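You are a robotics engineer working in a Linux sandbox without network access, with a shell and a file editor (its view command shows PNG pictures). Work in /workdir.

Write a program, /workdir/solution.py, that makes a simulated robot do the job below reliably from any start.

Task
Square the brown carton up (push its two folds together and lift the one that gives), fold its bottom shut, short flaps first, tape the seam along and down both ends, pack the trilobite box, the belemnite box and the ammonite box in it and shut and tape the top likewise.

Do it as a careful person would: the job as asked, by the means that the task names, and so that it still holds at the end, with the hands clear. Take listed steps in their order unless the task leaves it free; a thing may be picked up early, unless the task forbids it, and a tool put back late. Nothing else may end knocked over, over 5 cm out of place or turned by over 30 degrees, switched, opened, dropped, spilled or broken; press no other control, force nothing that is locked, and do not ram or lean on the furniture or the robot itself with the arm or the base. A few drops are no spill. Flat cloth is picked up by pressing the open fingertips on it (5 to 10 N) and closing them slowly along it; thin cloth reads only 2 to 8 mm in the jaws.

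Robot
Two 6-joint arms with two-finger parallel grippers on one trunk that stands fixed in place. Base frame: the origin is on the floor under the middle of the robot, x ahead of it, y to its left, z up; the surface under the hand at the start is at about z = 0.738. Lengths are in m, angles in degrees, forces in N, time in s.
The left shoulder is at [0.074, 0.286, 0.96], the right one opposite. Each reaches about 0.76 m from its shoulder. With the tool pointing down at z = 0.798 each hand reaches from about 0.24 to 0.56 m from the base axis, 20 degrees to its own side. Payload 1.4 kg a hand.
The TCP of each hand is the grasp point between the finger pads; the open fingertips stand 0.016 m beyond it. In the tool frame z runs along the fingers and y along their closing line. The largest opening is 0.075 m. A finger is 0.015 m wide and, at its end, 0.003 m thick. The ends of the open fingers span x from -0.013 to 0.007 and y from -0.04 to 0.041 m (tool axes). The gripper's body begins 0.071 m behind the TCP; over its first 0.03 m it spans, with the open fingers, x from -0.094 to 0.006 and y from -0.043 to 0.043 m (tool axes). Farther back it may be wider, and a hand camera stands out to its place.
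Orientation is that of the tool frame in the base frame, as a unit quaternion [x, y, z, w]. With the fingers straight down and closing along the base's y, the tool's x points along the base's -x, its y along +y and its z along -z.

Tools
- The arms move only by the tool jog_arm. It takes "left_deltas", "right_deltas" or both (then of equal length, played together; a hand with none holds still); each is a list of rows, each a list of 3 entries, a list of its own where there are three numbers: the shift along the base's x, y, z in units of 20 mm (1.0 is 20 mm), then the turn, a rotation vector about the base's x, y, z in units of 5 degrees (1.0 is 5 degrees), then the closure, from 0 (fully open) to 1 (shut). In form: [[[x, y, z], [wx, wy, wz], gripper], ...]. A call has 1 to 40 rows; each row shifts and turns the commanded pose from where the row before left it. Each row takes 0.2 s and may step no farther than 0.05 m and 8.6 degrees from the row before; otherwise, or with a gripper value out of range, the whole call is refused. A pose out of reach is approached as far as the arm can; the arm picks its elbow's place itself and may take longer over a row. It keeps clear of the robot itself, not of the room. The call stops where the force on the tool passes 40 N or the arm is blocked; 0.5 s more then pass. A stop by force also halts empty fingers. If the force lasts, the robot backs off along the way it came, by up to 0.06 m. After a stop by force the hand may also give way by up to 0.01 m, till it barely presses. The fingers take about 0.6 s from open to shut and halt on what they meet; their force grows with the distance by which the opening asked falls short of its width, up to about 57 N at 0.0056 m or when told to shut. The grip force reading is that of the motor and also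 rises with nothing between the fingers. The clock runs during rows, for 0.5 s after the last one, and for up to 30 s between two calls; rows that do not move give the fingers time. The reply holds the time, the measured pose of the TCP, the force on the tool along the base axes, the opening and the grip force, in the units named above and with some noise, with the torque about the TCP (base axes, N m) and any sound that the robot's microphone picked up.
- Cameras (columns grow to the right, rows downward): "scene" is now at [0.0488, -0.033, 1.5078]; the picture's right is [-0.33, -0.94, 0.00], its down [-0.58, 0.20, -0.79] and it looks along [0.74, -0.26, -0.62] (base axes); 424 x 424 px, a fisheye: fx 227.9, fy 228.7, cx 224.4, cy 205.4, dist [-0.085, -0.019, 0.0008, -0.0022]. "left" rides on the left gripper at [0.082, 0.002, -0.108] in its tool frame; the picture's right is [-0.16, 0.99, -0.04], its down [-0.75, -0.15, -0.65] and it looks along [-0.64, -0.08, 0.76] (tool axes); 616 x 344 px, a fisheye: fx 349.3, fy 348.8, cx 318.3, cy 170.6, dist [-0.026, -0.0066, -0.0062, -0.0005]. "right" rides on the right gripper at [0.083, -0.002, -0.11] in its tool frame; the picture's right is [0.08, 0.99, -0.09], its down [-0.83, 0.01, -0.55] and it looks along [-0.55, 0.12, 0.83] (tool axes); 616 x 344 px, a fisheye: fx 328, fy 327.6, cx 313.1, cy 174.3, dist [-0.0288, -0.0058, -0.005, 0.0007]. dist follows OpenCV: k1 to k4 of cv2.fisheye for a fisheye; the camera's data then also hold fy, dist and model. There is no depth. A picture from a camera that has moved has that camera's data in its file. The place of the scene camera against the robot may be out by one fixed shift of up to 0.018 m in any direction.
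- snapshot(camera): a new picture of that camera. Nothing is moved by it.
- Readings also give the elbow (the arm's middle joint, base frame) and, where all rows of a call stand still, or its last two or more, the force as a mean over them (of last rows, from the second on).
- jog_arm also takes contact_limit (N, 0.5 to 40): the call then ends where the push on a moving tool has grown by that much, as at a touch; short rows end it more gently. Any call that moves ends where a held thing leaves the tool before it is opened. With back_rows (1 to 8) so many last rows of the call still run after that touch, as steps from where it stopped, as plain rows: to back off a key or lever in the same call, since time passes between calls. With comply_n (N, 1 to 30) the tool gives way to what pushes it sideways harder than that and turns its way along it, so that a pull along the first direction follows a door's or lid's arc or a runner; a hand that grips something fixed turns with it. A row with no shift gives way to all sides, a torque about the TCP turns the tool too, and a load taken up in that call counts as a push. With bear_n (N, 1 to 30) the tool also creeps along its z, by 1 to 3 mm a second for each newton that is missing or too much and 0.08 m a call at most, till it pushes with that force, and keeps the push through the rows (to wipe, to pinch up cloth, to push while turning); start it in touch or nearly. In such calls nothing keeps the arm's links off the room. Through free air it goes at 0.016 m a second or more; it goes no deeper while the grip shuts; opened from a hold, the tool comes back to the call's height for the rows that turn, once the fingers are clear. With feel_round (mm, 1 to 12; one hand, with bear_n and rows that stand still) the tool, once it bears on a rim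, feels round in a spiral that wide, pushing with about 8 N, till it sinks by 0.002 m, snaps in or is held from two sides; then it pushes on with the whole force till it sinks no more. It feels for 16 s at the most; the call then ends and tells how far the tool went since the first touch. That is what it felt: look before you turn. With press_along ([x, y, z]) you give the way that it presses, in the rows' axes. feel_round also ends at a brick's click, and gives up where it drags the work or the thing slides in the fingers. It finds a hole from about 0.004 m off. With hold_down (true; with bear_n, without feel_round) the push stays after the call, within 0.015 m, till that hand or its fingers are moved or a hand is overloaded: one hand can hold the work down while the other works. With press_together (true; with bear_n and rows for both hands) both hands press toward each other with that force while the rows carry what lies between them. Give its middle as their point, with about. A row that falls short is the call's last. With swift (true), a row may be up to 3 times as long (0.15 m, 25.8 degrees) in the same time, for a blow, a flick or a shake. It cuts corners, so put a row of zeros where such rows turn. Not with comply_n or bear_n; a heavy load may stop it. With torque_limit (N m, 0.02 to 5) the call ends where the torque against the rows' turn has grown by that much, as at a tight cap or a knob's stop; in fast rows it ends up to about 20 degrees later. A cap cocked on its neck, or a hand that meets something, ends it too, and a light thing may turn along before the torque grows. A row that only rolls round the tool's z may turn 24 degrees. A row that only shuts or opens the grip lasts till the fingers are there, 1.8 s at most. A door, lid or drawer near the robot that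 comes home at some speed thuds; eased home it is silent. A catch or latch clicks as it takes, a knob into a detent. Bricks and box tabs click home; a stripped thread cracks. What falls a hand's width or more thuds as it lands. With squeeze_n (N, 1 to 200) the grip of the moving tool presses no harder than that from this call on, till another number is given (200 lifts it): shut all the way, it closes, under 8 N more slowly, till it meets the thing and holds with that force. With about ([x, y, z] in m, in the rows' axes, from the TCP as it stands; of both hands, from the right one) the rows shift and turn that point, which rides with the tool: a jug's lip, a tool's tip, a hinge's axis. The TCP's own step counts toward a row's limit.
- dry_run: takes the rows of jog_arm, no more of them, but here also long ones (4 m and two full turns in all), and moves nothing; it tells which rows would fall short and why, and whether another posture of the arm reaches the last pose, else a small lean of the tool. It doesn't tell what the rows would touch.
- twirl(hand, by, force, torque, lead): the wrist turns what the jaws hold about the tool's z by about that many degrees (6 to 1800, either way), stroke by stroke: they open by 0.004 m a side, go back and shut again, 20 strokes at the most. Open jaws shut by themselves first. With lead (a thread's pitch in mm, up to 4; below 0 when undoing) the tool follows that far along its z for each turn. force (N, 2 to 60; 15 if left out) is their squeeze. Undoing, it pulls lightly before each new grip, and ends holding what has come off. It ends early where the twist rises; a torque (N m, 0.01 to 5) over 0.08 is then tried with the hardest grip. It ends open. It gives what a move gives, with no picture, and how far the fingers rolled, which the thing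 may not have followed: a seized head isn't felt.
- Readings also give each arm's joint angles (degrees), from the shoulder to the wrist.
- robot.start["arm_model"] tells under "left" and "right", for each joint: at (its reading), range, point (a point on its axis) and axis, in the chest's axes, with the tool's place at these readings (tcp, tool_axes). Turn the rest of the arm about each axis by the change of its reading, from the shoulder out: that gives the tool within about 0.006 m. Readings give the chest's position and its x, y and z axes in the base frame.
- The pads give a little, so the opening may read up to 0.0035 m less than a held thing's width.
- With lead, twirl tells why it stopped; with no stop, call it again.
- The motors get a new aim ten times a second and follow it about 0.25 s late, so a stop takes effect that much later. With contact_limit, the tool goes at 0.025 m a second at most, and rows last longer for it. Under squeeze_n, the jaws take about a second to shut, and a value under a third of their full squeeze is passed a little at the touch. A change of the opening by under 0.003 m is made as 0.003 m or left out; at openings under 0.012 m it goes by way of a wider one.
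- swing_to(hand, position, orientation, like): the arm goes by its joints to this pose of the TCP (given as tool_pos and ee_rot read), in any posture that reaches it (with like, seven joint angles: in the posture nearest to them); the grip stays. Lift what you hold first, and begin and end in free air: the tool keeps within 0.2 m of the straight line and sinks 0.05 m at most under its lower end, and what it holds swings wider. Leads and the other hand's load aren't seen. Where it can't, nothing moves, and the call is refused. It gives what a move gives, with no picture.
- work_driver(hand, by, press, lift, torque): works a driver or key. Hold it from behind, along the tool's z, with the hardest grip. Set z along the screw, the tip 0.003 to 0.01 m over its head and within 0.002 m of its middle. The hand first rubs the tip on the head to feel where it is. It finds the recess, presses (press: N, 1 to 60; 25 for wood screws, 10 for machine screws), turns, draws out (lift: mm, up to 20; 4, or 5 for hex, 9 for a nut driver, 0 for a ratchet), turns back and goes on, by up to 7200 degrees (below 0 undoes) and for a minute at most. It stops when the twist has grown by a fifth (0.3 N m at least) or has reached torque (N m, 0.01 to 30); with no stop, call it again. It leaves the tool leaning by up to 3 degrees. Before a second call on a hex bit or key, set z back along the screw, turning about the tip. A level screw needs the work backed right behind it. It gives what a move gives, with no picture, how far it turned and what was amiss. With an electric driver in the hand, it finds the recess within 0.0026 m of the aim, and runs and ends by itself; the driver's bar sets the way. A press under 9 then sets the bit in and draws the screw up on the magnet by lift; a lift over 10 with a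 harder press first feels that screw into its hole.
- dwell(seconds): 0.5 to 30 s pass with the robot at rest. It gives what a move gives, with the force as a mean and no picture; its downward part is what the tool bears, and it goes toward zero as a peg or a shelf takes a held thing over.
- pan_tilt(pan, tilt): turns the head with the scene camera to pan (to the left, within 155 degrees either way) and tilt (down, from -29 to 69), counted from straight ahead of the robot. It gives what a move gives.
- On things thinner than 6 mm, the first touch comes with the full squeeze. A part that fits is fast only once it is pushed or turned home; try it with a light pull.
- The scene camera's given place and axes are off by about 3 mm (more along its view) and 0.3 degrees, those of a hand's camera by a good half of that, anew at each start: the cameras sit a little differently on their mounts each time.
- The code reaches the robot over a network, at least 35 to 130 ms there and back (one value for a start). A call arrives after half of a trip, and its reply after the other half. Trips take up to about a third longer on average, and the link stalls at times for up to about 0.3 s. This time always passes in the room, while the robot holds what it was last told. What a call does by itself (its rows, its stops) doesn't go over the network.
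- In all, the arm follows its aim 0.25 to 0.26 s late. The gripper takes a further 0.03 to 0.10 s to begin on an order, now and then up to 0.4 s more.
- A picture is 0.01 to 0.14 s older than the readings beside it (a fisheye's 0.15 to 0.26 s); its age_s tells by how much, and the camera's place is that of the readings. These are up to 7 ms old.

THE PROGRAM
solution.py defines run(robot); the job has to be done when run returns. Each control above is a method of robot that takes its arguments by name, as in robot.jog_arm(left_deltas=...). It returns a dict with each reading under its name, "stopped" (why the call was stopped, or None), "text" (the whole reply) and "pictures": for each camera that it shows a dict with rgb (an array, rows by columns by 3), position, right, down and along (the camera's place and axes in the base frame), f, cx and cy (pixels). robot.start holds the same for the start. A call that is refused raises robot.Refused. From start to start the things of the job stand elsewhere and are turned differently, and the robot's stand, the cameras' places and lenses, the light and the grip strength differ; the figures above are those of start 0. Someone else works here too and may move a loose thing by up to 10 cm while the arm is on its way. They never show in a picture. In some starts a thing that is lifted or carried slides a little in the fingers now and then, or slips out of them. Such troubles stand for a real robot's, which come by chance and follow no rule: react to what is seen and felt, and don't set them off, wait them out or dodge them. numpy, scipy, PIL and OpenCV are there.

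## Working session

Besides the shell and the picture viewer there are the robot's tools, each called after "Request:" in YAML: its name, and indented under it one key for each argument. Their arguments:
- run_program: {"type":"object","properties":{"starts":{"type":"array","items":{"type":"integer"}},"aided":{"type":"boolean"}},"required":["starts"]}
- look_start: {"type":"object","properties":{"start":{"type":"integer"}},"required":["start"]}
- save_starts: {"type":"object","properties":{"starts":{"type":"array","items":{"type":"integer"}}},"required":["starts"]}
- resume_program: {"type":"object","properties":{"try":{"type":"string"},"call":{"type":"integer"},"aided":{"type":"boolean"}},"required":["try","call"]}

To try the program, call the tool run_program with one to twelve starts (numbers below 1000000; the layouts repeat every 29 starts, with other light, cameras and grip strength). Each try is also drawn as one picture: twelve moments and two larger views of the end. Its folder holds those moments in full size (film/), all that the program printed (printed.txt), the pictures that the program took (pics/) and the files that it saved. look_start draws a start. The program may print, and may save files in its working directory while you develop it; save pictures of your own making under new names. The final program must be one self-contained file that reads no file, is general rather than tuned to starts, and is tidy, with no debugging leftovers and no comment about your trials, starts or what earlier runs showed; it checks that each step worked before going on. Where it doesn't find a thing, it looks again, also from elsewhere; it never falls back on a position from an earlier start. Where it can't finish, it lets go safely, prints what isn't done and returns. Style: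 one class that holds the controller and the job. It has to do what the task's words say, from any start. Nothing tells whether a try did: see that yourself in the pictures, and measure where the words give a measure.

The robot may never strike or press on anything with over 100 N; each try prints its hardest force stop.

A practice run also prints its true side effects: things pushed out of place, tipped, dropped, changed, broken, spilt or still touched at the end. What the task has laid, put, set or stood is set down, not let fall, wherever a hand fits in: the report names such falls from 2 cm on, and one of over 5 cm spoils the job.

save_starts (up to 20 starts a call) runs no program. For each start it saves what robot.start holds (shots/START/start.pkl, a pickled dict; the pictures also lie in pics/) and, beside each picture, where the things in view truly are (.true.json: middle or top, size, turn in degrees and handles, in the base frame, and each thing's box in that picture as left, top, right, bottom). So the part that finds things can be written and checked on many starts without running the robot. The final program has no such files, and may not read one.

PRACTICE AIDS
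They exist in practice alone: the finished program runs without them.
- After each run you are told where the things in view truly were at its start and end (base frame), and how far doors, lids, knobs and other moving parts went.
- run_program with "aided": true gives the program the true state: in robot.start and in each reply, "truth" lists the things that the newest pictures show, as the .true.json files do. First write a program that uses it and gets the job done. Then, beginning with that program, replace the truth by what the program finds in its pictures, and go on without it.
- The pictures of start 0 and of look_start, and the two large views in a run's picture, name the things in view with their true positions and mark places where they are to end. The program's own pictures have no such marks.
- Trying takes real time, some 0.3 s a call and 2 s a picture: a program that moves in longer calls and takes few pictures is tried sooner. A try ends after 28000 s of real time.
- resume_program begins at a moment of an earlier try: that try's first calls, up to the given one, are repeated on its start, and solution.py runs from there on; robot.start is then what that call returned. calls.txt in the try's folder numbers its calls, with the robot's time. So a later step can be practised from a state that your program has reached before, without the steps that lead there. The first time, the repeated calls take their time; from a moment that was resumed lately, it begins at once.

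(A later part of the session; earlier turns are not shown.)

```bash
cd /workdir && cat src/n_look.py
```

```text
    # ------------------------------------------------------------------ sight

    def look(self, camera="scene"):
        if camera in SIDE:
            self.call("dwell", seconds=0.6)
        return self.prepare(camera, self.call("snapshot", camera=camera)["pictures"][camera])

    def prepare(self, camera, picture):
        """A view from where the camera truly is, in which the arms are marked."""
        view = dict(view_of(picture), camera=camera)
        if camera == "scene":
            view["mount"] = view["position"]
        else:
            p, axes = np.array(self.reading[camera + "_tool_pos"]), from_quaternion(self.reading[camera + "_ee_rot"])
            view["mount"], view["joints"] = ((view["position"] - p) @ axes, axes.T @ view["axes"]), self.joints(camera)
        self.set_camera(view)
        clear = 1 - silhouette(view, [(STAND[0] + y * Y, STAND[1], STAND[2] * [1, 0.1, 1])
                                      for y in np.arange(-0.42, 0.43, 0.07) if camera == "scene"])
        for hand in SIDE:
            centres, radii = self.balls(hand, *self.pose(hand), self.width(hand))
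            limbs = np.linspace(centres[-1], [centres[-5], shoulder(hand) - 0.06 * Z], 12).reshape(-1, 3)
            centres, radii = np.vstack([centres, limbs]), np.r_[radii, [0.038] * 24] + (0.005 if hand == camera else 0.012)
            ahead = (centres - view["position"]) @ view["axes"]
            for pixel, radius, q in zip(project(view, centres), radii, ahead):
                if q[2] > radius:
                    cv2.circle(clear, (int(pixel[0]), int(pixel[1])),
                               int(view["focus"][0] * radius / np.linalg.norm(q)) + 1, 0, -1)
        view["clear"] = clear * (cv2.blur(view["rgb"].max(-1), (5, 5)) > 14)
        classify(view, self.table, self.brown, self.green)
        return view

    def set_camera(self, view):
        if view["camera"] == "scene":
            view["position"] = view["mount"] + self.sight
        else:
            p, axes = self.true_pose(view["camera"], view["joints"])
            view["position"], view["axes"] = p + axes @ (view["mount"][0] + self.bracket[view["camera"]]), axes @ view["mount"][1]
        return view

    def places(self, step=0.02, turns=range(0, 360, 15), near=None, reach=0.13):
        """Places to search: all over the table, or near one."""
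        low, high = ([0.2, -0.85], [0.72, 0.42]) if near is None else (near[:2] - reach, near[:2] + reach)
        return grid(np.arange(low[0], high[0], step), np.arange(low[1], high[1], step), [self.table], turns)

    def table_top(self, view):
        """A map of how far the felt reaches, also under the things."""
        felt = sample(view["felt"] * view["clear"], project(view, MAP + self.table * Z)) > 0.5
        felt = cv2.medianBlur(felt.astype(np.uint8), 13)
        return cv2.fillConvexPoly(felt, cv2.convexHull(cv2.findNonZero(felt)), 1)

    def on_table(self, view, places):
        return places[on_map(cv2.erode(self.table_top(view), np.ones((13, 13))), places) > 0.5]

    def cover(self, view, *names):
        """The part of a view that these things cover."""
        return silhouette(view, [box for name in names for box in self.obstacles.get(name, [])])

    def spot_flat(self, view):
        """The place of the flat carton's middle, and how well it matches."""
        inside, weights = grid(np.linspace(-0.1, 0.1, 4), np.linspace(-0.155, 0.155, 5), [0.01]), view["card"] * view["clear"]
        guesses = [home_in(view, [(view["card"], inside), (view["card"], border(0.104, 0.158, 0.01)),
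                                  (view["felt"], border(0.134, 0.188))], self.on_table(view, self.places(0.02, turns)))
                   for turns in np.arange(-63, 117, 9).reshape(4, -1)]
        place, score = max(guesses, key=lambda guess: guess[1] + sample(weights, project(view, at(guess[0], inside))).mean())
        return trace(view, place, 0.024), score

    def spot_gun(self, view):
        """The place under the middle of the lying gun, and how well it matches."""
        thing, lift = np.max([view["card"], view["red"], view["glare"], (1 - view["felt"]) / 2], 0), GUN_HEIGHT * Z
        handle = HANDLE + lift + grid(np.linspace(-0.052, 0.045, 6), [0], [0.008])
        around = np.vstack([handle[:5] + 0.034 * Y, handle[:5] - 0.034 * Y,
                            handle[:1] - 0.03 * X, ring(ROLL + lift, 0.09)[[2, 3, 7, 8]]])
        place, score = home_in(view, [(spread(view["red"], 3), handle), (thing, ring(ROLL + lift, 0.046)), (1 - thing, around)],
                               self.on_table(view, self.places(0.015, range(-180, 180, 10))))
        fitted = fit(view, (2 * thing - 1) * view["clear"], lambda p: gun_shape(p, 1), place, [0.004, 0.004, 0, 2])[0]
        return (fitted if np.linalg.norm(fitted[:2] - place[:2]) < 0.025 else place), score

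    def spot_stray_gun(self, view):
        """Guesses of score, place and rest for a gun that is where bare felt was seen before; none if it isn't to be seen."""
        others = self.cover(view, "carton", *self.boxes)
        free = self.bare * view["clear"] * (1 - spread(others, 9))
        thing = np.max([view["card"], view["red"], view["glare"], ramp(view["tint"][..., 0], 0.2, 0.6) * (1 - view["felt"])], 0)
        weights = np.minimum(2 * thing - 1, free) * view["clear"]
        middle = ground(view, cv2.minMaxLoc(cv2.GaussianBlur((view["card"] + thing) * free, (0, 0), 8))[3], self.table + 0.04)
        guesses = []
        for face, (turn, _) in RESTS.items():
            for way in range(0, 360, 45):
                place, score = fit(view, weights, lambda p: gun_shape(p, face, GUN + PLATE),
                                   np.r_[(middle - rot("z", way) @ turn @ ROLL)[:2], self.table, way], [0.016, 0.016, 0, 16])
                guesses.append((score, place, face))
        guesses.sort(key=lambda guess: -guess[0])
        score, place, face = guesses[0]
        filled = cv2.mean(weights / 2 + view["card"] * free / 3, silhouette(view, gun_shape(place, face)))[0]
        self.note("gun", place, score / 2 + filled, face)
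        guesses = [(score - 0.2 * sum(face == rest and apart(place - seen) < 0.03 for seen, rest in self.doubted), place, face)
                   for score, place, face in guesses[:20]]
        return self.weigh_guns(view, guesses, free) if score / 2 + filled > 0.52 else []

    def weigh_guns(self, view, guesses, free=1):
        """These guesses, the best first, with scores that also count how well the gun's red parts fit a view."""
        weights, weighed = np.minimum(2 * view["red"] + view["glare"] * (1 - view["red"]) - 1, free) * view["clear"], []
        for score, place, face in guesses:
            ray = view["position"] - place[:3]
            shows_hub = ray @ frame(place)[1] @ RESTS[face][0] @ Z > 0
            shape = partial(gun_shape, face=face, parts=RED_PARTS if shows_hub else RED_PARTS[:1])
            best = fit(view, weights, shape, place, [0.001, 0.001, 0, 0.5])[0]
            area = weights[silhouette(view, shape(best)) > 0].sum() * (ray @ ray) / view["focus"][0] ** 2
            weighed.append((score + 50 * area - 5 * apart(best - place), place, face))
        return sorted(weighed, key=lambda guess: -guess[0])

    def spot_hub(self, view):
        """The gun on its proper face in a view from close by, by its red handle and its red hub."""
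        handle, hub = HANDLE + grid(np.linspace(-0.02, 0.055, 5), [0], [GUN_HEIGHT + 0.014]), ROLL + (GUN_HEIGHT + 0.026) * Z
        red = np.maximum(view["red"], view["glare"])
        place, score = home_in(view, [(red, handle), (red, ring(hub, 0.027)), (1 - view["red"], ring(hub, 0.047)),
                                      (1 - red, np.vstack([handle[:4] + 0.022 * Y, handle[:4] - 0.022 * Y, ring(hub, 0.066)]))],
                               self.places(0.008, self.gun[3] + np.arange(-25, 26, 5), self.gun, 0.05))
        return fit(view, (red + view["red"] / 2 - 0.75) * view["clear"],
                   lambda p: gun_shape(p, 1, RED_PARTS), place, [0.002, 0.002, 0, 1])[0], score

    def spot_leaflet(self, view):
        """The place of the standing leaflet's front edge, which is brighter than the felt, and how well it matches."""
        across, felt, paper = np.linspace(-0.195, 0.195, 9), view["felt"], ramp(view["tint"][..., 0], 0.15, 0.45)
        others = spread(self.cover(view, "carton", "gun", "board"), 3)
        return home_in(dict(view, clear=view["clear"] * (1 - others)),
                       [(paper, grid([0.005], across, [0.008])), (np.maximum(paper, 1 - felt), grid([0.03], across, [0.09])),
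                        (1 - paper, grid([-0.009], across, [0])), (felt, grid([-0.02, 0, 0.02], [-0.235, 0.235], [0]))],
                       grid(np.arange(0.44, 0.86, 0.007), np.arange(-0.55, 0.2, 0.025), [self.table], range(-36, 37, 4)))

    def spot_board(self, view):
        lids = np.array(list(self.boxes.values()))[:, :2]
        start = np.r_[lids.mean(0), self.table, heading(np.linalg.svd(lids - lids.mean(0))[2][1])]
        others = self.cover(view, "carton", *self.boxes)
        return home_in(dict(view, clear=view["clear"] * (1 - others)),
                       [(1 - view["felt"], border(0.055, 0.133, 0.01)), (view["felt"], border(0.074, 0.152))],
                       self.places(0.006, start[3] + np.arange(-15, 16, 3), start, 0.02))[0]

    def spot_clutter(self, view):
        """Boxes around what else lies there with felt all round it."""
        known = spread(self.cover(view, "carton", "gun", "leaflet", "board", *self.boxes), 11)
        other = sample((1 - view["felt"]) * view["clear"] * (1 - known), project(view, MAP + (self.table + 0.02) * Z)) > 0.6
        other = cv2.morphologyEx(cv2.medianBlur(other * self.table_top(view), 5), cv2.MORPH_OPEN, np.ones((9, 9)))
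        boxes = []
        for contour in cv2.findContours(other.T.copy(), cv2.RETR_EXTERNAL, cv2.CHAIN_APPROX_NONE)[0]:
            middle, size, turn = cv2.minAreaRect(contour)
            place, half = np.r_[MAP[0, 0, :2] + np.array(middle) * CELL, self.table + 0.02, turn], np.array(size) * CELL / 2
            if sample(view["felt"], project(view, at(place, border(*half + 0.015)))).mean() > 0.7 and half.max() < 0.2:
                boxes += placed(place, [(TCP, np.eye(3), np.r_[half, 0.02])])
        return boxes

    def spot_boxes(self, view, centre, reach, step):
        """The places of the lids at this height, by the boxes' names."""
        found, best = {}, {name: 0.45 * np.linalg.norm(colour) for name, colour in SPECIMENS.items()}
        for place, tint in labels(view, centre, reach, step):
            likeness = {name: tint @ unit(colour) for name, colour in SPECIMENS.items()}
            name = max(likeness, key=likeness.get)
            if likeness[name] > max(best[name], 0.7 * np.linalg.norm(tint)):
                found[name], best[name] = place, likeness[name]
        return found

    def spot_fallen_box(self, view, name, places):
        """The place of a box on whichever face, by its colour, or None; it is higher if the box stands on its end."""
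        colour = paint(view["tint"], name)
        size = int(0.035 * view["focus"][0] / np.linalg.norm(places.mean(0)[:3] - view["position"]))
        colour = cv2.morphologyEx(cv2.morphologyEx(colour, cv2.MORPH_OPEN, np.ones((3, 3))),
                                  cv2.MORPH_CLOSE, np.ones((size | 1,) * 2))
        places = places[self.room(places, np.array([0.02 * Z]), name, "board")[0] > 0.005]
        start = search(view, [(colour, ring(0.025 * Z, 0.02)), (colour, ring(0.025 * Z, 0.008))], places)[0]
        start[2] += BOARD_HEIGHT * (box_distance(start[:3] + 0.005 * Z, self.obstacles["board"][0]) < 0)
        weights, guesses = (2 * colour - 1) * view["clear"], []
        for half, turn in product(BOX_RESTS, (0, 60, 120)):
            shape, top = [(half * Z, np.eye(3), half)], 2 * half[2] if half[2] > half[0] else BOX_HEIGHT
            place = fit(view, weights, lambda p: placed(p, shape), start + [0, 0, 0, turn], [0.008, 0.008, 0, 16])[0]
            guesses.append((weights[silhouette(view, placed(place, shape)) > 0], place + [0, 0, top, 0]))
        covered, place = max(guesses, key=lambda guess: guess[0].sum())
        self.note("fallen", place, covered.mean())
        return place if covered.sum() > 0.3 * covered.size else None

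    def spot_box(self, view, name):
        """A box's place from close by, or None. Where it was last seen its label will do, since glare may bleach its colour."""
        before = self.boxes[name]
        for place, _ in labels(view, before[:3], 0.08, 0.0007):
            if np.linalg.norm((place - before)[:2]) < 0.025:
                return place
        found = self.spot_boxes(view, before[:3], 0.08, 0.0007)
        return found[name] if name in found else self.spot_fallen_box(view, name, self.places(0.005, [0], before, 0.06))

    def vantages(self, hand, target, count):
        """Poses, as unlike as may be, from which a hand's camera overlooks a target."""
        for steep, near in ((0.72, 0.32), (0.64, 0.35), (0.56, 0.38), (0.48, 0.44), (0.4, 0.55)):
            stances = np.vstack([STANCES[STANCES @ GAZE @ Z < -steep]] * 2)
            poses = target - stances @ CAMERA - stances @ GAZE * np.repeat([near, near + 0.09], len(stances) // 2)[:, None]
            q = inverse(hand, poses, stances)
            able = np.nonzero((joint_margin(q) > 10) & (np.abs(q[:, [0, 5]]).max(1) < 65))[0]
            if len(able) > 40:
                break
        ease = self.ease(hand, poses[able] - 0.03 * Z, stances[able], TCP, (), opening=OPENING, other=self.aim[MATE[hand]])
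        able = able[ease > ease.max() - 0.1]
        unlike = np.linalg.norm((q[able, None] - q[able]) * [1, 1, 1, 1, 1, 0.3], axis=-1)
        picks = [unlike.sum(1).argmax()]
        while len(picks) < count:
            picks.append(unlike[picks].min(0).argmax())
        return [(poses[i], stances[i]) for i in sorted(able[picks], key=lambda i: q[i, 4])]

    def calibrate(self, views, place):
        """Find the errors of both arms and of the scene camera from their views of the flat carton; False if too few show it."""
        spreads = np.r_[0.02, 0.02, 0.01, 3, [0.008] * 3, ([0.8, 0.7, 0.7, 4, 1.2, 2] + [0.002] * 3 + [0.0013] * 3) * 2]

        def misfit(guess):
            values, misfits = guess * spreads, [guess]
            self.carton, self.sight = place + values[:4], values[4:7]
            for hand, own in zip(SIDE, values[7:].reshape(2, 12)):
                home = shoulder(hand) + 0.25 * X
                self.offset[hand], self.shift[hand], self.bracket[hand] = own[:6], TCP, own[9:]
                self.shift[hand] = own[6:9] + home - self.true_pose(hand, inverse(hand, home, DOWN))[0]
            for view, position, axes, firmness in fixes:
                self.set_camera(view)
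                off = at(self.carton - [0, 0, 0, place[3]], position - place[:3]) - view["position"]
                misfits.append(firmness @ np.r_[off * 1000, turn_of(rot("z", values[3]) @ axes @ view["axes"].T)])
            return np.concatenate(misfits)

        guess = np.zeros(len(spreads))
        for reach in (0.064, 0.024):
            fixes = [(view, resect(self.set_camera(view), place, trace(view, place + (guess * spreads)[:4], reach)))
                     for view in views]
            fixes = [(view, *fix) for view, fix in fixes if fix]
            guess = least_squares(misfit, guess, loss="soft_l1", f_scale=2.5, max_nfev=8, ftol=1e-3).x
        fair = np.abs(misfit(guess)[len(guess):]).reshape(-1, 6).max(1) < 6
        cameras = [fix[0]["camera"] for fix, fits in zip(fixes, fair) if fits]
        self.table, self.aim = self.carton[2], {hand: (*self.pose(hand), TCP, TIP) for hand in SIDE}
        return "scene" in cameras and min(map(cameras.count, SIDE)) > 2

    def take_stock(self, view):
        """Note where the things and the free felt are; False if something isn't seen."""
        place, score = self.spot_flat(view)
        gun, gun_score = self.spot_gun(view)
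        boxes = self.spot_boxes(view, np.array([0.45, 0.0, self.table + BOARD_HEIGHT + BOX_HEIGHT]), 0.45, 0.0015)
        if score < 0 or gun_score < 0.4 or len(boxes) < len(SPECIMENS):
            return False
        red, self.light, blue = np.median(sample(view["tint"], project(view, at(place, border(0.08, 0.12)))), 0)
        self.brown, self.green = red - blue, view["green"]
        classify(view, self.table, self.brown, self.green)
        self.set_carton(place)
        self.set_gun(gun, 1)
        for name, lid in boxes.items():
            self.set_box(name, lid)
        self.obstacles.update(table=placed([0, 0, self.table, 0], TABLE), board=placed(self.spot_board(view), BOARD))
        leaflet, score = self.spot_leaflet(view)
        if score < 0.4:
            return False
        self.obstacles["leaflet"] = placed(leaflet, LEAFLET)
        self.obstacles["clutter"] = self.spot_clutter(view)
        movable = spread(silhouette(view, self.obstacles["carton"] + self.obstacles["gun"]
                                    + placed(gun, [([0.11, -0.03, 0.03], np.eye(3), [0.045, 0.03, 0.03])])), 7)
        self.backdrop = spread((view["card"] > 0.3) * (1 - movable), 7)
        pixels = np.indices(movable.shape)[::-1].transpose(1, 2, 0)
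        fixed = ((view["felt"] < 0.2) * view["clear"] * (1 - movable)
                 + (on_map(self.table_top(view), ground(view, pixels, self.table)) < 1))
        self.bare = 1 - spread(cv2.medianBlur((fixed > 0).astype(np.uint8), 3), 3)
        felt = sample(np.maximum(view["felt"] * view["clear"], movable), project(view, MAP + self.table * Z)) > 0.2
        felt = cv2.medianBlur(felt.astype(np.uint8), 5)
        self.felt = (cv2.distanceTransform(felt, cv2.DIST_L2, 5) - cv2.distanceTransform(1 - felt, cv2.DIST_L2, 5)) * CELL
        return True

    def survey(self):
        """Find the things, and tie both arms and the scene camera to the flat carton."""
        for more, (pan, tilt) in enumerate(((-20, 58), (-10, 62), (-30, 54), (-15, 50))):
            self.rest(*SIDE, out=80 + 4 * more)
            self.call("pan_tilt", pan=pan, tilt=tilt)
            views = [self.look()]
            if not self.take_stock(views[0]):
                continue
            place = self.carton
            for hand in SIDE:
                for pose in self.vantages(hand, place[:3], 4 + more):
                    self.travel({hand: pose}, TCP)
                    views.append(self.look(hand))
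                self.rest(hand)
            if any(self.calibrate(views, place - [0, 0, 0, turn]) for turn in (0, 180)):
                place = self.carton
                if self.take_stock(views[0]):
                    return self.set_carton(place)
        raise Trouble("the carton, the boxes and the tape gun were not all found")

    def set_carton(self, place, **changes):
        self.carton, self.form = np.array(place, float), self.form._replace(**changes)
        self.obstacles["carton"] = placed(self.carton, carton_shape(self.form))

    def set_gun(self, place, face):
        self.gun, self.face, self.obstacles["gun"] = place, face, gun_shape(place, face)

    def set_box(self, name, place):
        self.boxes[name], self.obstacles[name] = place, placed(place, BOX)

    def match(self, view, place, form):
        """The place and form, near these, in which the carton fits the card in a scene view, and how well."""
        others = spread(self.cover(view, "gun", "board", *self.boxes), 5)
        weights = np.minimum(2 * view["card"] - 1, 1 - self.backdrop) * view["clear"] * (1 - others)
        found = np.r_[place, form.skew]
        for _ in range(4):
            before = found
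            found, quality = fit(view, weights, lambda p: placed(p, carton_shape(form._replace(skew=p[4]))), before,
                                 [0.008, 0.008, 0, 4, 8 * shears(form)])
            if apart(found - before) < 0.01:
                break
        return found[:4], form._replace(skew=found[4]), quality

    def track(self, view=None, **changes):
        """Look where the carton is, with these changes to its form; return how far that is from where it was thought to be."""
        before, view = self.carton, view or self.look()
        self.set_carton(before, **changes)
        place, form, quality = self.match(view, before, self.form)
        for turn in (-30, 30, -60, 60) if apart(place - before) > 0.025 and quality < 0.88 else ():
            other = self.match(view, np.r_[place[:3], before[3] + turn], self.form)
            if other[2] > quality + 0.06:
                place, form, quality = other
        if quality > 0.45:
            self.set_carton(place, skew=form.skew)
        return apart(self.carton - before)

    def tint_at(self, view, depths, heights):
        points = at(self.carton, grid(depths, np.linspace(-0.07, 0.07, 9), heights))
        return np.median(sample(view["tint"], project(view, points)), 0)

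    def is_open(self, view):
        """Whether one looks into the standing carton: deep inside it is darker than its far flap, its near wall and flat card."""
        top = [self.form.rim + FLAP]
        outside = self.tint_at(view, (0.03, 0.04, 0.05), top) + self.tint_at(view, [-SHORT / 2], (0.04, 0.08, 0.12)) + self.light
        return (self.tint_at(view, (-0.05, -0.04, -0.03), top) - outside / 3)[1] < -0.17

    def shows_bottom(self, view):
        """Whether tape runs across the near end of the lying carton."""
        middle, *sides = (self.tint_at(view, [-TUBE], (z - 0.005, z + 0.005)) @ WARM for z in (0.07, 0.025, 0.115))
        return middle > max(sides) + TAPED

    def stripe(self, view, line):
        """How much warmer the carton's colour is than on either side, at those points of a line that are in view."""
        pixels = project(view, at(self.carton, line + grid([-0.006, 0.006, -0.048, -0.04, 0.04, 0.048], [0], [0])[:, None]))
        middle, *sides = (sample(cv2.blur(view["tint"], (3, 3)), pixels) @ WARM).reshape(3, 2, -1).mean(1)
        seen = sample(view["clear"], pixels).reshape(3, 2, -1).min(1) > 0.5
        return np.where(seen[1:], middle - sides, np.inf).min(0)[seen[0] & seen[1:].any(0)]

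    def room(self, places, outline, *skip):
        """How far an outline at these places stays from the other things, and how far within the felt."""
        points = at_all(places, outline)
        boxes = [box for name, own in self.obstacles.items() if name not in ("table", *skip) for box in own]
        outer, inner = (np.array([box_distance(points, (centre, axes, half * [1, 1, k])) for centre, axes, half in boxes])
                        for k in (1, 20))
        return np.where(outer < 0, inner, outer).min((0, 2)), on_map(self.felt + 1, points).min(1) - 1
```

```bash
cd /workdir && cat > /tmp/s.py <<'E'
import cv2,numpy as np
r='runs/148_start500142/pics/'
ims=[cv2.imread(r+n+'.png') for n in ['294_left','298_left','308_left','317_left','367_left','419_left','440_left','591_left','720_left']]
cv2.imwrite('/tmp/a.png',np.vstack([np.hstack(ims[i:i+3]) for i in (0,3,6)]))
E
python3 /tmp/s.py; cat src/m_motion.py; grep -n "HOLDS\|def box_pose" -A4 src/[a-d]*.py | head -40
```

```text
class Trouble(Exception):
    """A step could not be done."""


class Slip(Trouble):
    """A thing has slipped out of the fingers, or is gone from its place."""


class Packer:
    def __init__(self, robot):
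        self.robot = robot
        self.reading = robot.start
        self.offset = {hand: np.zeros(6) for hand in SIDE}
        self.shift = {hand: np.zeros(3) for hand in SIDE}
        self.load = {hand: (0.0, TCP) for hand in SIDE}
        self.closure = {hand: 0.0 for hand in SIDE}
        self.cargo = {hand: () for hand in SIDE}
        self.bracket = {hand: np.zeros(3) for hand in SIDE}
        self.obstacles = {"stand": BODY}
        self.sight, self.table, self.brown, self.light = np.zeros(3), 0.74, 0.35, 0.6
        self.form = Form("flat", UPENDED, (0, 0, 0, 0), 0.0)
        self.carton = self.gun = self.green = self.felt = self.bare = self.backdrop = None
        self.spot = self.parking = self.gun_home = None
        self.face, self.doubted, self.boxes, self.taken, self.slots = 1, [], {}, {}, list(SLOTS)
        self.sent, self.goal, self.slack, self.aim, self.barred = {}, {}, {}, {}, []
        for hand in SIDE:
            self.resync(hand)

    # ------------------------------------------------------------------ motion

    def call(self, name, **arguments):
        reply = getattr(self.robot, name)(**arguments)
        if "left_tool_pos" in reply:
            self.reading = reply
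        return reply

    def joints(self, hand):
        return np.delete(np.array(self.reading[hand + "_joint angles"], float), 2)

    def width(self, hand):
        return self.reading[hand + "_grip_width"]

    def torques(self, hand, q, push=TCP, point=TIP):
        """Joint torques from the arm's own weight, and from its load and its push at a point of the tool."""
        p, axes, points, hinges = forward(hand, q)
        centres = np.array([points[1:3].mean(0), points[2:4].mean(0), points[4], points[4] + 0.035 * axes[:, 2],
                            p + axes @ [-0.04, 0, -0.09]])
        weights = np.triu(np.ones((6, 6)))[:, 1:] * [12.8, 9.8, 4.4, 3.4, 7.4]
        own = np.cross(weights @ centres - weights.sum(1)[:, None] * points, -Z)
        weight, centre = self.load[hand]
        outer = np.cross(p + axes @ centre - points, -weight * Z) - np.cross(p + axes @ point - points, push)
        return (own * hinges).sum(1), (outer * hinges).sum(1)

    def true_pose(self, hand, q):
        p, axes = forward(hand, q + self.offset[hand] + FLEX * sum(self.torques(hand, q)))[:2]
        return p + self.shift[hand], axes

    def pose(self, hand, point=TCP):
        """Where a point of the tool truly is, and the tool's axes."""
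        p, axes = self.true_pose(hand, self.joints(hand))
        return p + axes @ point, axes

    def aimed(self, hand, point=TCP):
        p, axes = self.aim[hand][:2]
        return p + axes @ point, axes

    def resync(self, hand):
        self.sent[hand] = np.array(self.reading[hand + "_tool_pos"]), from_quaternion(self.reading[hand + "_ee_rot"])
        self.goal[hand], self.slack[hand] = self.joints(hand), np.zeros(6)
        self.aim[hand] = (*self.pose(hand), np.zeros(3), TIP)

    def recover(self, hand):
        """After a stop the commanded pose isn't known: command the pose in which the hand is."""
        self.resync(hand)
        try:
            self.call("swing_to", hand=hand, position=list(self.reading[hand + "_tool_pos"]),
                      orientation=list(self.reading[hand + "_ee_rot"]), like=list(self.reading[hand + "_joint angles"]))
        except self.robot.Refused:
            pass

    def margin(self, hand, p, axes, point=TCP):
        """Degrees left to the nearest joint limit in these poses."""
        return joint_margin(inverse(hand, p - axes @ point - self.shift[hand], axes) - self.offset[hand])

    def balls(self, hand, p, axes, opening):
        centres, radii = arm_balls(hand, p - self.shift[hand], axes, opening, self.cargo[hand])
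        return centres + self.shift[hand], radii

    def gaps(self, hand, p, axes, opening=0.0, other=False, touch=(), close=3, **instead):
        """The arm's room in these poses to the obstacles and the other arm. The fingertips may come closer, and touch some."""
        centres, radii = self.balls(hand, p, axes, opening)
        worth = np.clip(0.12 / np.linalg.norm(centres - (p + axes @ TIP)[..., None, :], axis=-1), 1, close)
        room = {}
        for name, boxes in {**self.obstacles, **instead}.items():
            if boxes:
                gaps = (np.min([box_distance(centres, box) for box in boxes], 0) - radii) * worth
                room[name] = gaps[..., 8 * (name in touch):].min(-1)
        if other:
            theirs, sizes = self.balls(MATE[hand], *other[:2], self.width(MATE[hand]))
            apart = (centres ** 2).sum(-1)[..., None] - 2 * centres @ theirs.T + (theirs ** 2).sum(-1)
            room["arm"] = (np.sqrt(np.abs(apart)) - radii[:, None] - sizes).min((-1, -2))
        return room

    def ease(self, hand, p, axes, point=TIP, touch=("table", "carton"), **more):
        """How comfortable poses are: below 0 they can't be taken, at 1 there is room to spare."""
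        p = p - axes @ point
        axes = np.broadcast_to(axes, p.shape + (3,))
        ease = np.minimum(self.margin(hand, p, axes) / 15, 1)
        able = ease > -0.5
        if able.any():
            room = np.min(list(self.gaps(hand, p[able], axes[able], touch=touch, **more).values()), 0)
            ease[able] = np.minimum(ease[able], room / 0.025)
        ease[~able] -= 5
        for position, turn in self.barred:
            ease -= 0.4 * (np.linalg.norm(p - position, axis=-1) < 0.09) * ((axes * turn).sum((-1, -2)) > 2.97)
        return ease

    def stance(self, hand, positions, liked, point=TIP, **more):
        """The tool axes, near those that are liked, in which all these positions are easiest; and that ease."""
        ease = self.ease(hand, np.array(positions)[:, None], TILTS @ liked, point, **more).min(0)
        best = np.argmax(np.minimum(ease, 0.25 + ease / 4) - TILTED / 70)
        return TILTS[best] @ liked, ease[best]

    def reachable(self, hand, p, axes, point):
        """The axes, tilted no more than need be, with which a point of the tool gets to a position."""
        for _ in range(25):
            if self.margin(hand, p, axes, point) > 1.5:
                break
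            axes = least(NUDGES @ axes, -self.margin(hand, p, NUDGES @ axes, point))
        return axes

    def wanted_joints(self, hand, aim):
        """The readings that belong to an aim, and how far the motors give under its forces."""
        q = inverse(hand, aim[0] - self.shift[hand], aim[1])
        own, outer = self.torques(hand, q, *aim[2:])
        return q - self.offset[hand] - FLEX * (own + outer), COMPLIANCE * outer

    def bows(self, hand, *ends):
        """Ever wider ways between two poses, by evenly turning joints, as positions and axes."""
        t, top = np.linspace(0, np.pi, 37)[:, None], max(p[2] for p, _ in ends)
        for level, rise, back in BOWS:
            lifted = [np.r_[p[:2], max(p[2], top + level)] for p, _ in ends]
            q0, q1 = (inverse(hand, p - self.shift[hand], end[1]) for p, end in zip(lifted, ends))
            plain, turns = map(np.array, zip(*[forward(hand, q)[:2] for q in q0 + (q1 - q0) * (1 - np.cos(t)) / 2]))
            bow = plain + self.shift[hand] + np.sin(t) * (rise * Z + back * unit((shoulder(hand) - plain) * [1, 1, 0]))
            path = np.vstack([np.linspace(ends[0][0], bow[0], 5, False), bow, np.linspace(bow[-1], ends[1][0], 6)[1:]])
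            turns = np.vstack([[ends[0][1]] * 5, turns, [ends[1][1]] * 5])
            yaw, bend = (inverse(hand, path - self.shift[hand], turns) - self.offset[hand]).T[[0, 3]]
            relief = np.minimum(0.7 * lack(np.max([*bend[[0, -1]], JOINT_HIGH[3] - 10]), bend), 40)
            yield path, rot("z", SIDE[hand] * yaw) @ rot("y", -relief) @ rot("z", -SIDE[hand] * yaw) @ turns

    def route(self, hand, p, axes, other):
        """Aims that lead to a pose in a bow that clears the obstacles."""
        opening, options = max(self.width(hand), (1 - self.closure[hand]) * OPENING), []
        for path, turns in self.bows(hand, self.aim[hand][:2], (p, axes)):
            room = np.array([*self.gaps(hand, path, turns, opening, other, close=1.4).values(),
                             self.margin(hand, path, turns) / 200 + 0.012])
            wanted = np.min([room[:, end, None] + np.linalg.norm(path - path[end], axis=1) / 8 for end in (0, -1)], 0)
            options.append(((np.minimum(wanted, 0.035) - room).max() + len(options) / 4000, path, turns))
            if options[-1][0] < 0.008:
                break
        _, path, turns = min(options, key=lambda option: option[0])
        q = inverse(hand, path - self.shift[hand], turns)
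        spins = [np.linalg.norm(turn_of(b @ a.T)) for a, b in zip(turns, turns[1:])]
        rows = np.max([np.linalg.norm(np.diff(path, axis=0), axis=1) * 175, spins, np.abs(np.diff(q, axis=0)).max(1)], 0)
        rows = np.r_[0, np.cumsum(rows + 1e-6)] / (5 if self.load[hand][0] else 6.7)
        t = np.linspace(0, 1, int(rows[-1]) + 3)[1:]
        q = np.transpose([np.interp((t - np.sin(2 * np.pi * t) / 25) * rows[-1], rows, joint) for joint in q.T])
        return [(p + self.shift[hand], axes, TCP, TIP) for p, axes in (forward(hand, row)[:2] for row in q)]

    def command(self, hand, aim):
        """The pose to send for an aim: past it by what the joints give and by their friction."""
        q, give = self.wanted_joints(hand, aim)
        goal = q - give / max(1, np.abs(give).max() / 18)
        change = goal - self.goal[hand]
        self.slack[hand] += np.minimum(np.abs(change) / 0.25, 1) * (np.sign(change) * FRICTION - self.slack[hand])
        self.goal[hand], self.aim[hand] = goal, aim
        return forward(hand, np.clip(goal + self.slack[hand], JOINT_LOW, JOINT_HIGH))[:2]

    def play(self, paths, **options):
        """Run the hands' aims together; False if the robot stopped short."""
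        rows = {hand: [] for hand in paths}
        for i in range(max(map(len, paths.values()))):
            steps = {}
            for hand, path in paths.items():
                p, axes = self.command(hand, path[min(i, len(path) - 1)])
                steps[hand] = (p - self.sent[hand][0]) / 0.02, turn_of(axes @ self.sent[hand][1].T) / 5
                self.sent[hand] = p, axes
            parts = int(max(max(np.linalg.norm(d) / 2.45, np.linalg.norm(w) / 1.69) for d, w in steps.values())) + 1
            for hand, (d, w) in steps.items():
                rows[hand] += [[(d / parts).tolist(), (w / parts).tolist(), float(self.closure[hand])]] * parts
        for i in range(0, len(rows[hand]), 40):
            reply = self.call("jog_arm", **{hand + "_deltas": rows[hand][i:i + 40] for hand in paths}, **options)
            short = SIDE if reply["stopped"] else paths if any("out of reach" in key for key in reply) else ()
            pressing = {hand: [self.aim[hand]] for hand in short if hand not in paths and self.aim[hand][2].any()}
            for hand in short:
                self.recover(hand)
            if pressing:
                self.play(pressing)
            for hand, (name, width, _) in self.taken.items():
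                if self.width(hand) < 0.6 * width or "left the tool" in str(reply["stopped"]):
                    self.let_go(hand, OPENING)
                    raise Slip(f"the {name} slips out of the fingers")
            if short:
                return False
        return True

    def sweep(self, stops, point=TIP, step=0.03, turn=6.0, **options):
        """Lead a point of each hand's tool straight through its (position, axes[, push]) stops, the hands in step."""
        paths = {hand: [self.aim[hand]] for hand in stops}
        for together in zip(*stops.values()):
            starts = [(p + axes @ point, axes, push) for p, axes, push, _ in (path[-1] for path in paths.values())]
            legs = np.array([[stop[0] - p, turn_of(stop[1] @ axes.T), (stop[2] if len(stop) > 2 else TCP) - push]
                             for stop, (p, axes, push) in zip(together, starts)])
            count = int((np.linalg.norm(legs, axis=-1) / [step, turn, 3]).max() - 1e-6) + 1
            for t in np.arange(1, count + 1) / count:
                for hand, (p, axes, push), (shift, spin, more) in zip(paths, starts, legs * t):
                    axes = self.reachable(hand, p + shift, turn_by(spin) @ axes, point)
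                    paths[hand].append((p + shift - axes @ point, axes, push + more, point))
        return self.play({hand: path[1:] for hand, path in paths.items()}, **options)

    def move(self, hand, *stops, **options):
        return self.sweep({hand: stops}, **options)

    def nudge(self, hand, by, push=TCP, point=TIP, **options):
        p, axes = self.aimed(hand, point)
        return self.move(hand, (p + by, axes, push), point=point, **options)

    def travel(self, goals, point=TIP, spare=0.0):
        """Take a point of each hand's tool through free air to a position, with these axes; it may end so much farther off."""
        goals = {hand: (p, self.reachable(hand, p, axes, point)) for hand, (p, axes) in goals.items()}
        shutting = [hand for hand in goals if hand not in self.taken and self.width(hand) > (1.15 - self.closure[hand]) * OPENING]
        if shutting:
            self.play({hand: [self.aim[hand]] for hand in shutting})
        for within in (0.018, 0.03, 0.03):
            paths = {hand: self.route(hand, p - axes @ point, axes, len(goals) == 1 and self.aim[MATE[hand]])
                     for hand, (p, axes) in goals.items()}
            if self.play(paths) and all(np.linalg.norm(self.miss(hand)) < within + spare for hand in goals):
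                return
            for hand in goals:
                self.recover(hand)
                self.nudge(hand, 0.04 * Z)
        self.barred += goals.values()
        raise Trouble("the arm's way is blocked")

    def rest(self, *hands, out=35):
        """Take hands to the side, out of the scene camera's way."""
        self.travel({hand: (shoulder(hand) + rot("z", -out * SIDE[hand]) @ [0.27, 0, 0.03],
                            rot("z", -out * SIDE[hand]) @ rot("y", -15) @ DOWN) for hand in hands})

    def jaws(self, hand, opening, **options):
        self.closure[hand] = float(np.clip(1 - opening / OPENING, 0, 1))
        self.play({hand: [self.aim[hand]]}, **options)

    def miss(self, hand, point=TIP):
        return self.pose(hand, point)[0] - self.aimed(hand, point)[0]

    def settle(self, *hands, point=TIP, within=0.0015, tries=3):
        """Work off what friction leaves between aim and pose, in free air."""
        for _ in range(tries):
            late = [hand for hand in hands if np.linalg.norm(self.miss(hand, point)) > within]
            if not late:
                return
            for hand in late:
                error = self.wanted_joints(hand, self.aim[hand])[0] - self.joints(hand)
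                slack = self.slack[hand]
                onward = np.where(error * slack > 0, slack + error * [1, 1, 1, 0.6, 0.6, 0.6], np.sign(error) * FRICTION * 0.8)
                self.slack[hand] = np.where(np.abs(error) > [0.1, 0.1, 0.12, 0.2, 0.2, 0.4], np.clip(onward, -3, 3), slack)
            self.play({hand: [self.aim[hand]] for hand in late})

src/d_ways.py:32:HOLDS = grid([0], [0], [0], (0, 180), (-24, -12, 0, 12, 24), (-53, -41, -29, -17, -5, 7, 19, 31, 43), (-0.016, 0))
src/d_ways.py:33:STRAIGHT = (HOLDS[:, 4] == 0) & (HOLDS[:, 5] == -5) & (HOLDS[:, 6] < 0)
src/d_ways.py-34-# The boxes go into the carton in a row: how far along it, and with which tilt.
src/d_ways.py-35-SLOTS = (-0.055, -20), (0.055, 20), (0, 0)
src/d_ways.py-36-
src/d_ways.py-37-
src/d_ways.py:38:def box_pose(hold, above=0.0):
src/d_ways.py-39-    turn = rot("z", hold[..., 3]) @ rot("x", hold[..., 4])
src/d_ways.py-40-    return hold[..., :3] + turn[..., 0] * hold[..., 6:] - 0.015 * turn[..., 2] + above * Z, turn @ rot("y", hold[..., 5]) @ DOWN
src/d_ways.py-41-
src/d_ways.py-42-
```

View /tmp/a.png

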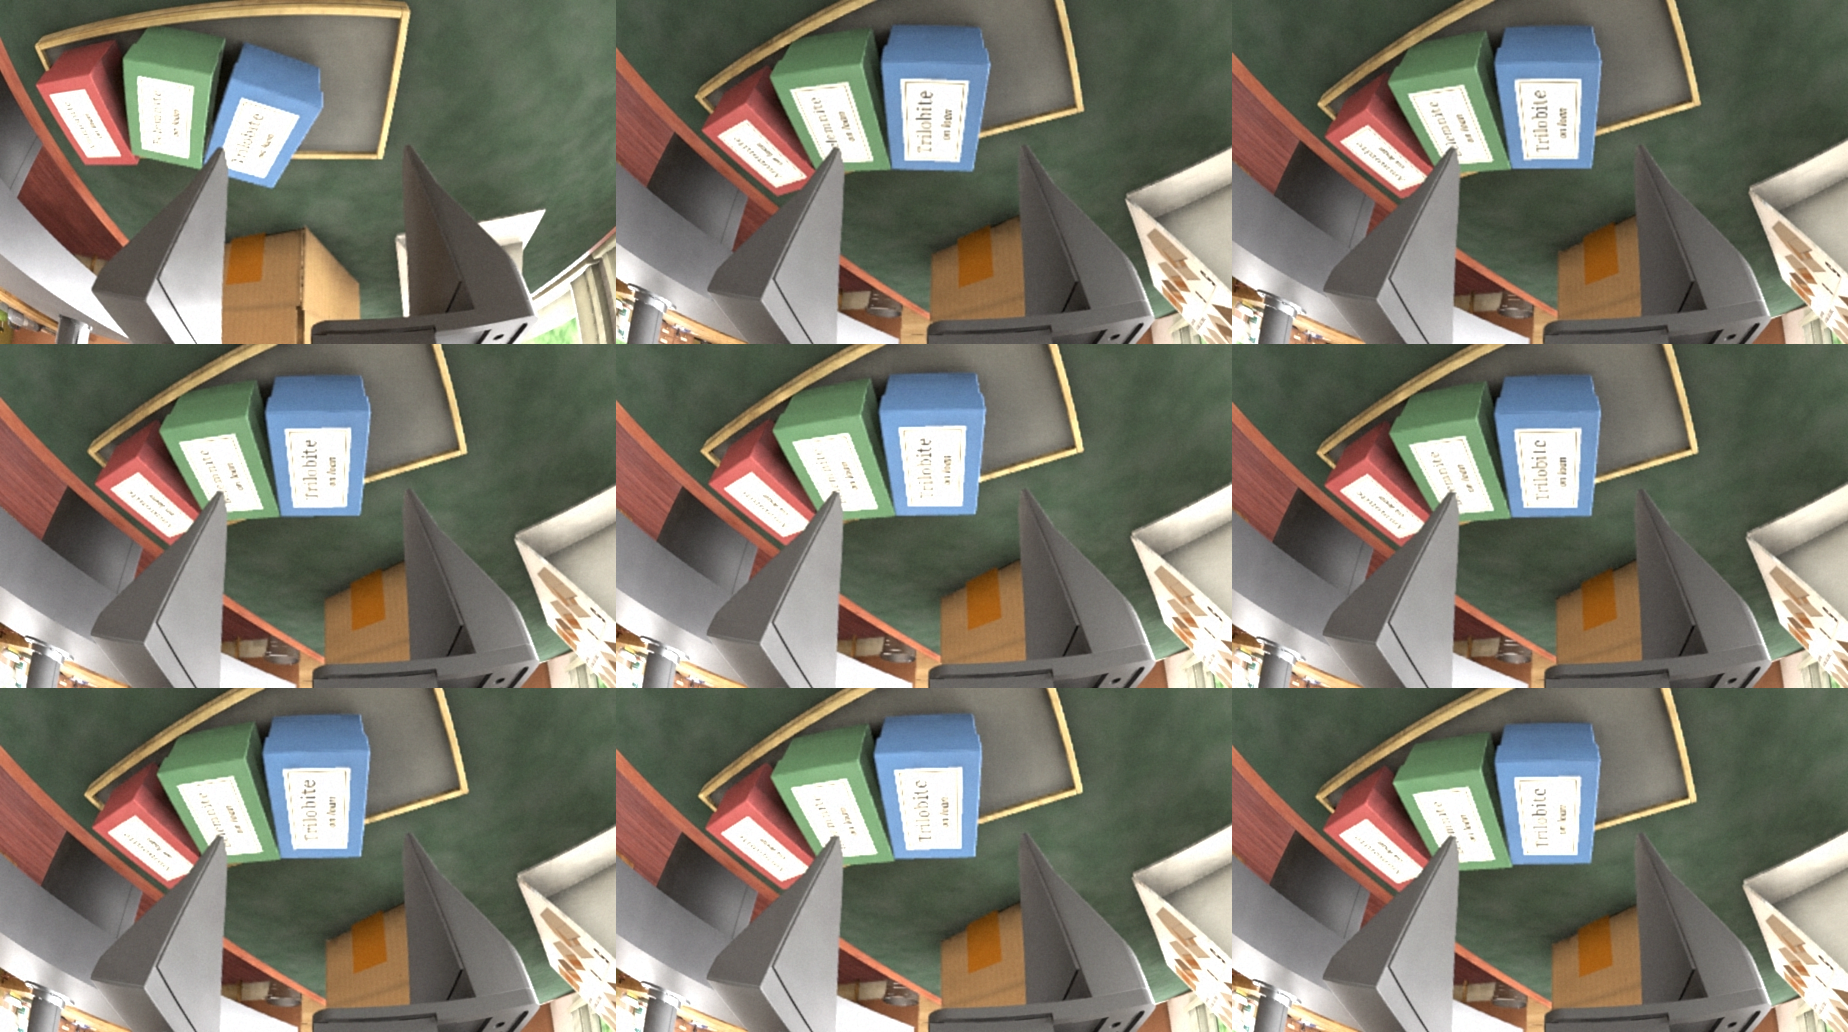

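```bash
cd /workdir && cat > /tmp/s.py <<'E'
import cv2,numpy as np,glob
r='runs/148_start500142/pics/'
fs=sorted(glob.glob(r+'*_scene.png'))[1:41]
ims=[]
for f in fs:
    im=cv2.imread(f)[110:300,60:290].copy()
    cv2.putText(im,f.split('/')[-1][:3],(2,14),0,0.5,(0,255,255),1)
    ims.append(im)
while len(ims)%8: ims.append(ims[0]*0)
cv2.imwrite('/tmp/a.png',np.vstack([np.hstack(ims[i:i+8]) for i in range(0,len(ims),8)]))
E
python3 /tmp/s.py; sed -n 1,60p src/p_tape.py
```

```text
    # ------------------------------------------------------------------ flaps

    def on_flap(self, face, angle, radius=FLAP, out=CARD):
        return at(self.carton, flap_point(self.form.rim, self.form.skew, face, angle, radius, out))

    def outward(self, face):
        return frame(self.carton)[1] @ wall(face, self.form.skew)[1]

    def set_flaps(self, **angles):
        self.set_carton(self.carton, flaps=tuple(angles.get(face, angle) for face, angle in zip(FACES, self.form.flaps)))

    def plan_short(self, face):
        """The axes with which the right fingers' backs lie on a short flap, so flat that they don't wedge the carton away."""
        sways = grid(range(-30, 31, 5), range(-40, 41, 5))
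        axes = rot("z", heading(-self.outward(face)) + sways[:, 0]) @ rot("y", -17) @ rot("x", sways[:, 1]) @ rot("y", -129)
        ease = np.min([self.ease("right", p, axes, CORNER, carton=self.obstacles["carton"][2:4])
                       for p in (self.on_short(face, 0) + 0.03 * Z, self.on_short(face, 106, 0.052))], 0)
        return least(axes, np.abs(sways).sum(1) / 100 - ease)

    def on_short(self, face, angle, radius=FLAP):
        return self.on_flap(face, angle, radius) + 0.008 * (face == "left") * self.outward("near")

    def splay(self):
        """Bend the long flaps a little apart from inside, so that the short ones pass between them."""
        self.shove(self.spot, 0.018)
        stops, self.closure = {}, {hand: 1.0 for hand in SIDE}
        for hand, face, stance in (("left", "near", (0, 50, -45)), ("right", "far", (-30, 40, -15))):
            inner, outer = (self.on_flap(face, angle, 0.058, -0.004) for angle in (17, -16))
            axes = squeeze_axes(SIDE[hand], self.carton[3], *stance)
            stops[hand] = [(inner, axes), (outer, axes, 4.6 * self.outward(face)), (inner, axes), (inner + 0.04 * Z, axes)]
        self.travel({hand: own[-1] for hand, own in stops.items()})
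        self.sweep(stops, step=0.01)
        self.track()

    def press_short(self, face):
        """Press on a short flap's edge, bend it in past level and hold it there."""
        for _ in range(5):
            self.shove(self.spot, 0.018 if face == "left" else 0.05)
            self.rest("left", out=10)
            axes, first, self.closure["right"] = self.plan_short(face), self.form.flaps[face == "right"], 1.0
            self.travel({"right": (self.on_short(face, first) + 0.033 * Z, axes)}, BACK)
            if self.track() > 0.015:
                continue
            normal = self.outward(face)
            self.move("right", (self.on_short(face, first) + 0.003 * normal + 0.008 * Z, axes), point=BACK, step=0.012)
            self.move("right",
                      *[(self.on_short(face, angle), axes, -10 * Z - 2 * normal) for angle in (8, 15, 22) if angle > first],
                      *[(self.on_short(face, angle), axes, -4.5 / np.sin(np.radians(angle)) * Z) for angle in range(30, 73, 7)],
                      point=BACK)
            if self.miss("right", BACK)[2] > 0.028:
                self.move("right", (self.pose("right", BACK)[0] + 0.04 * Z, axes), point=BACK)
                self.track()
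                self.splay()
                continue
            self.set_flaps(**{face: 65})
            self.track()
            radius = np.clip(np.linalg.norm((self.aimed("right", CORNER)[0] - self.on_flap(face, 0, 0)) @ np.c_[normal, Z]),
                             0.044, 0.056)
            self.move("right", *[(self.on_short(face, angle, radius), axes, -5.5 * Z) for angle in range(80, 109, 7)],
```

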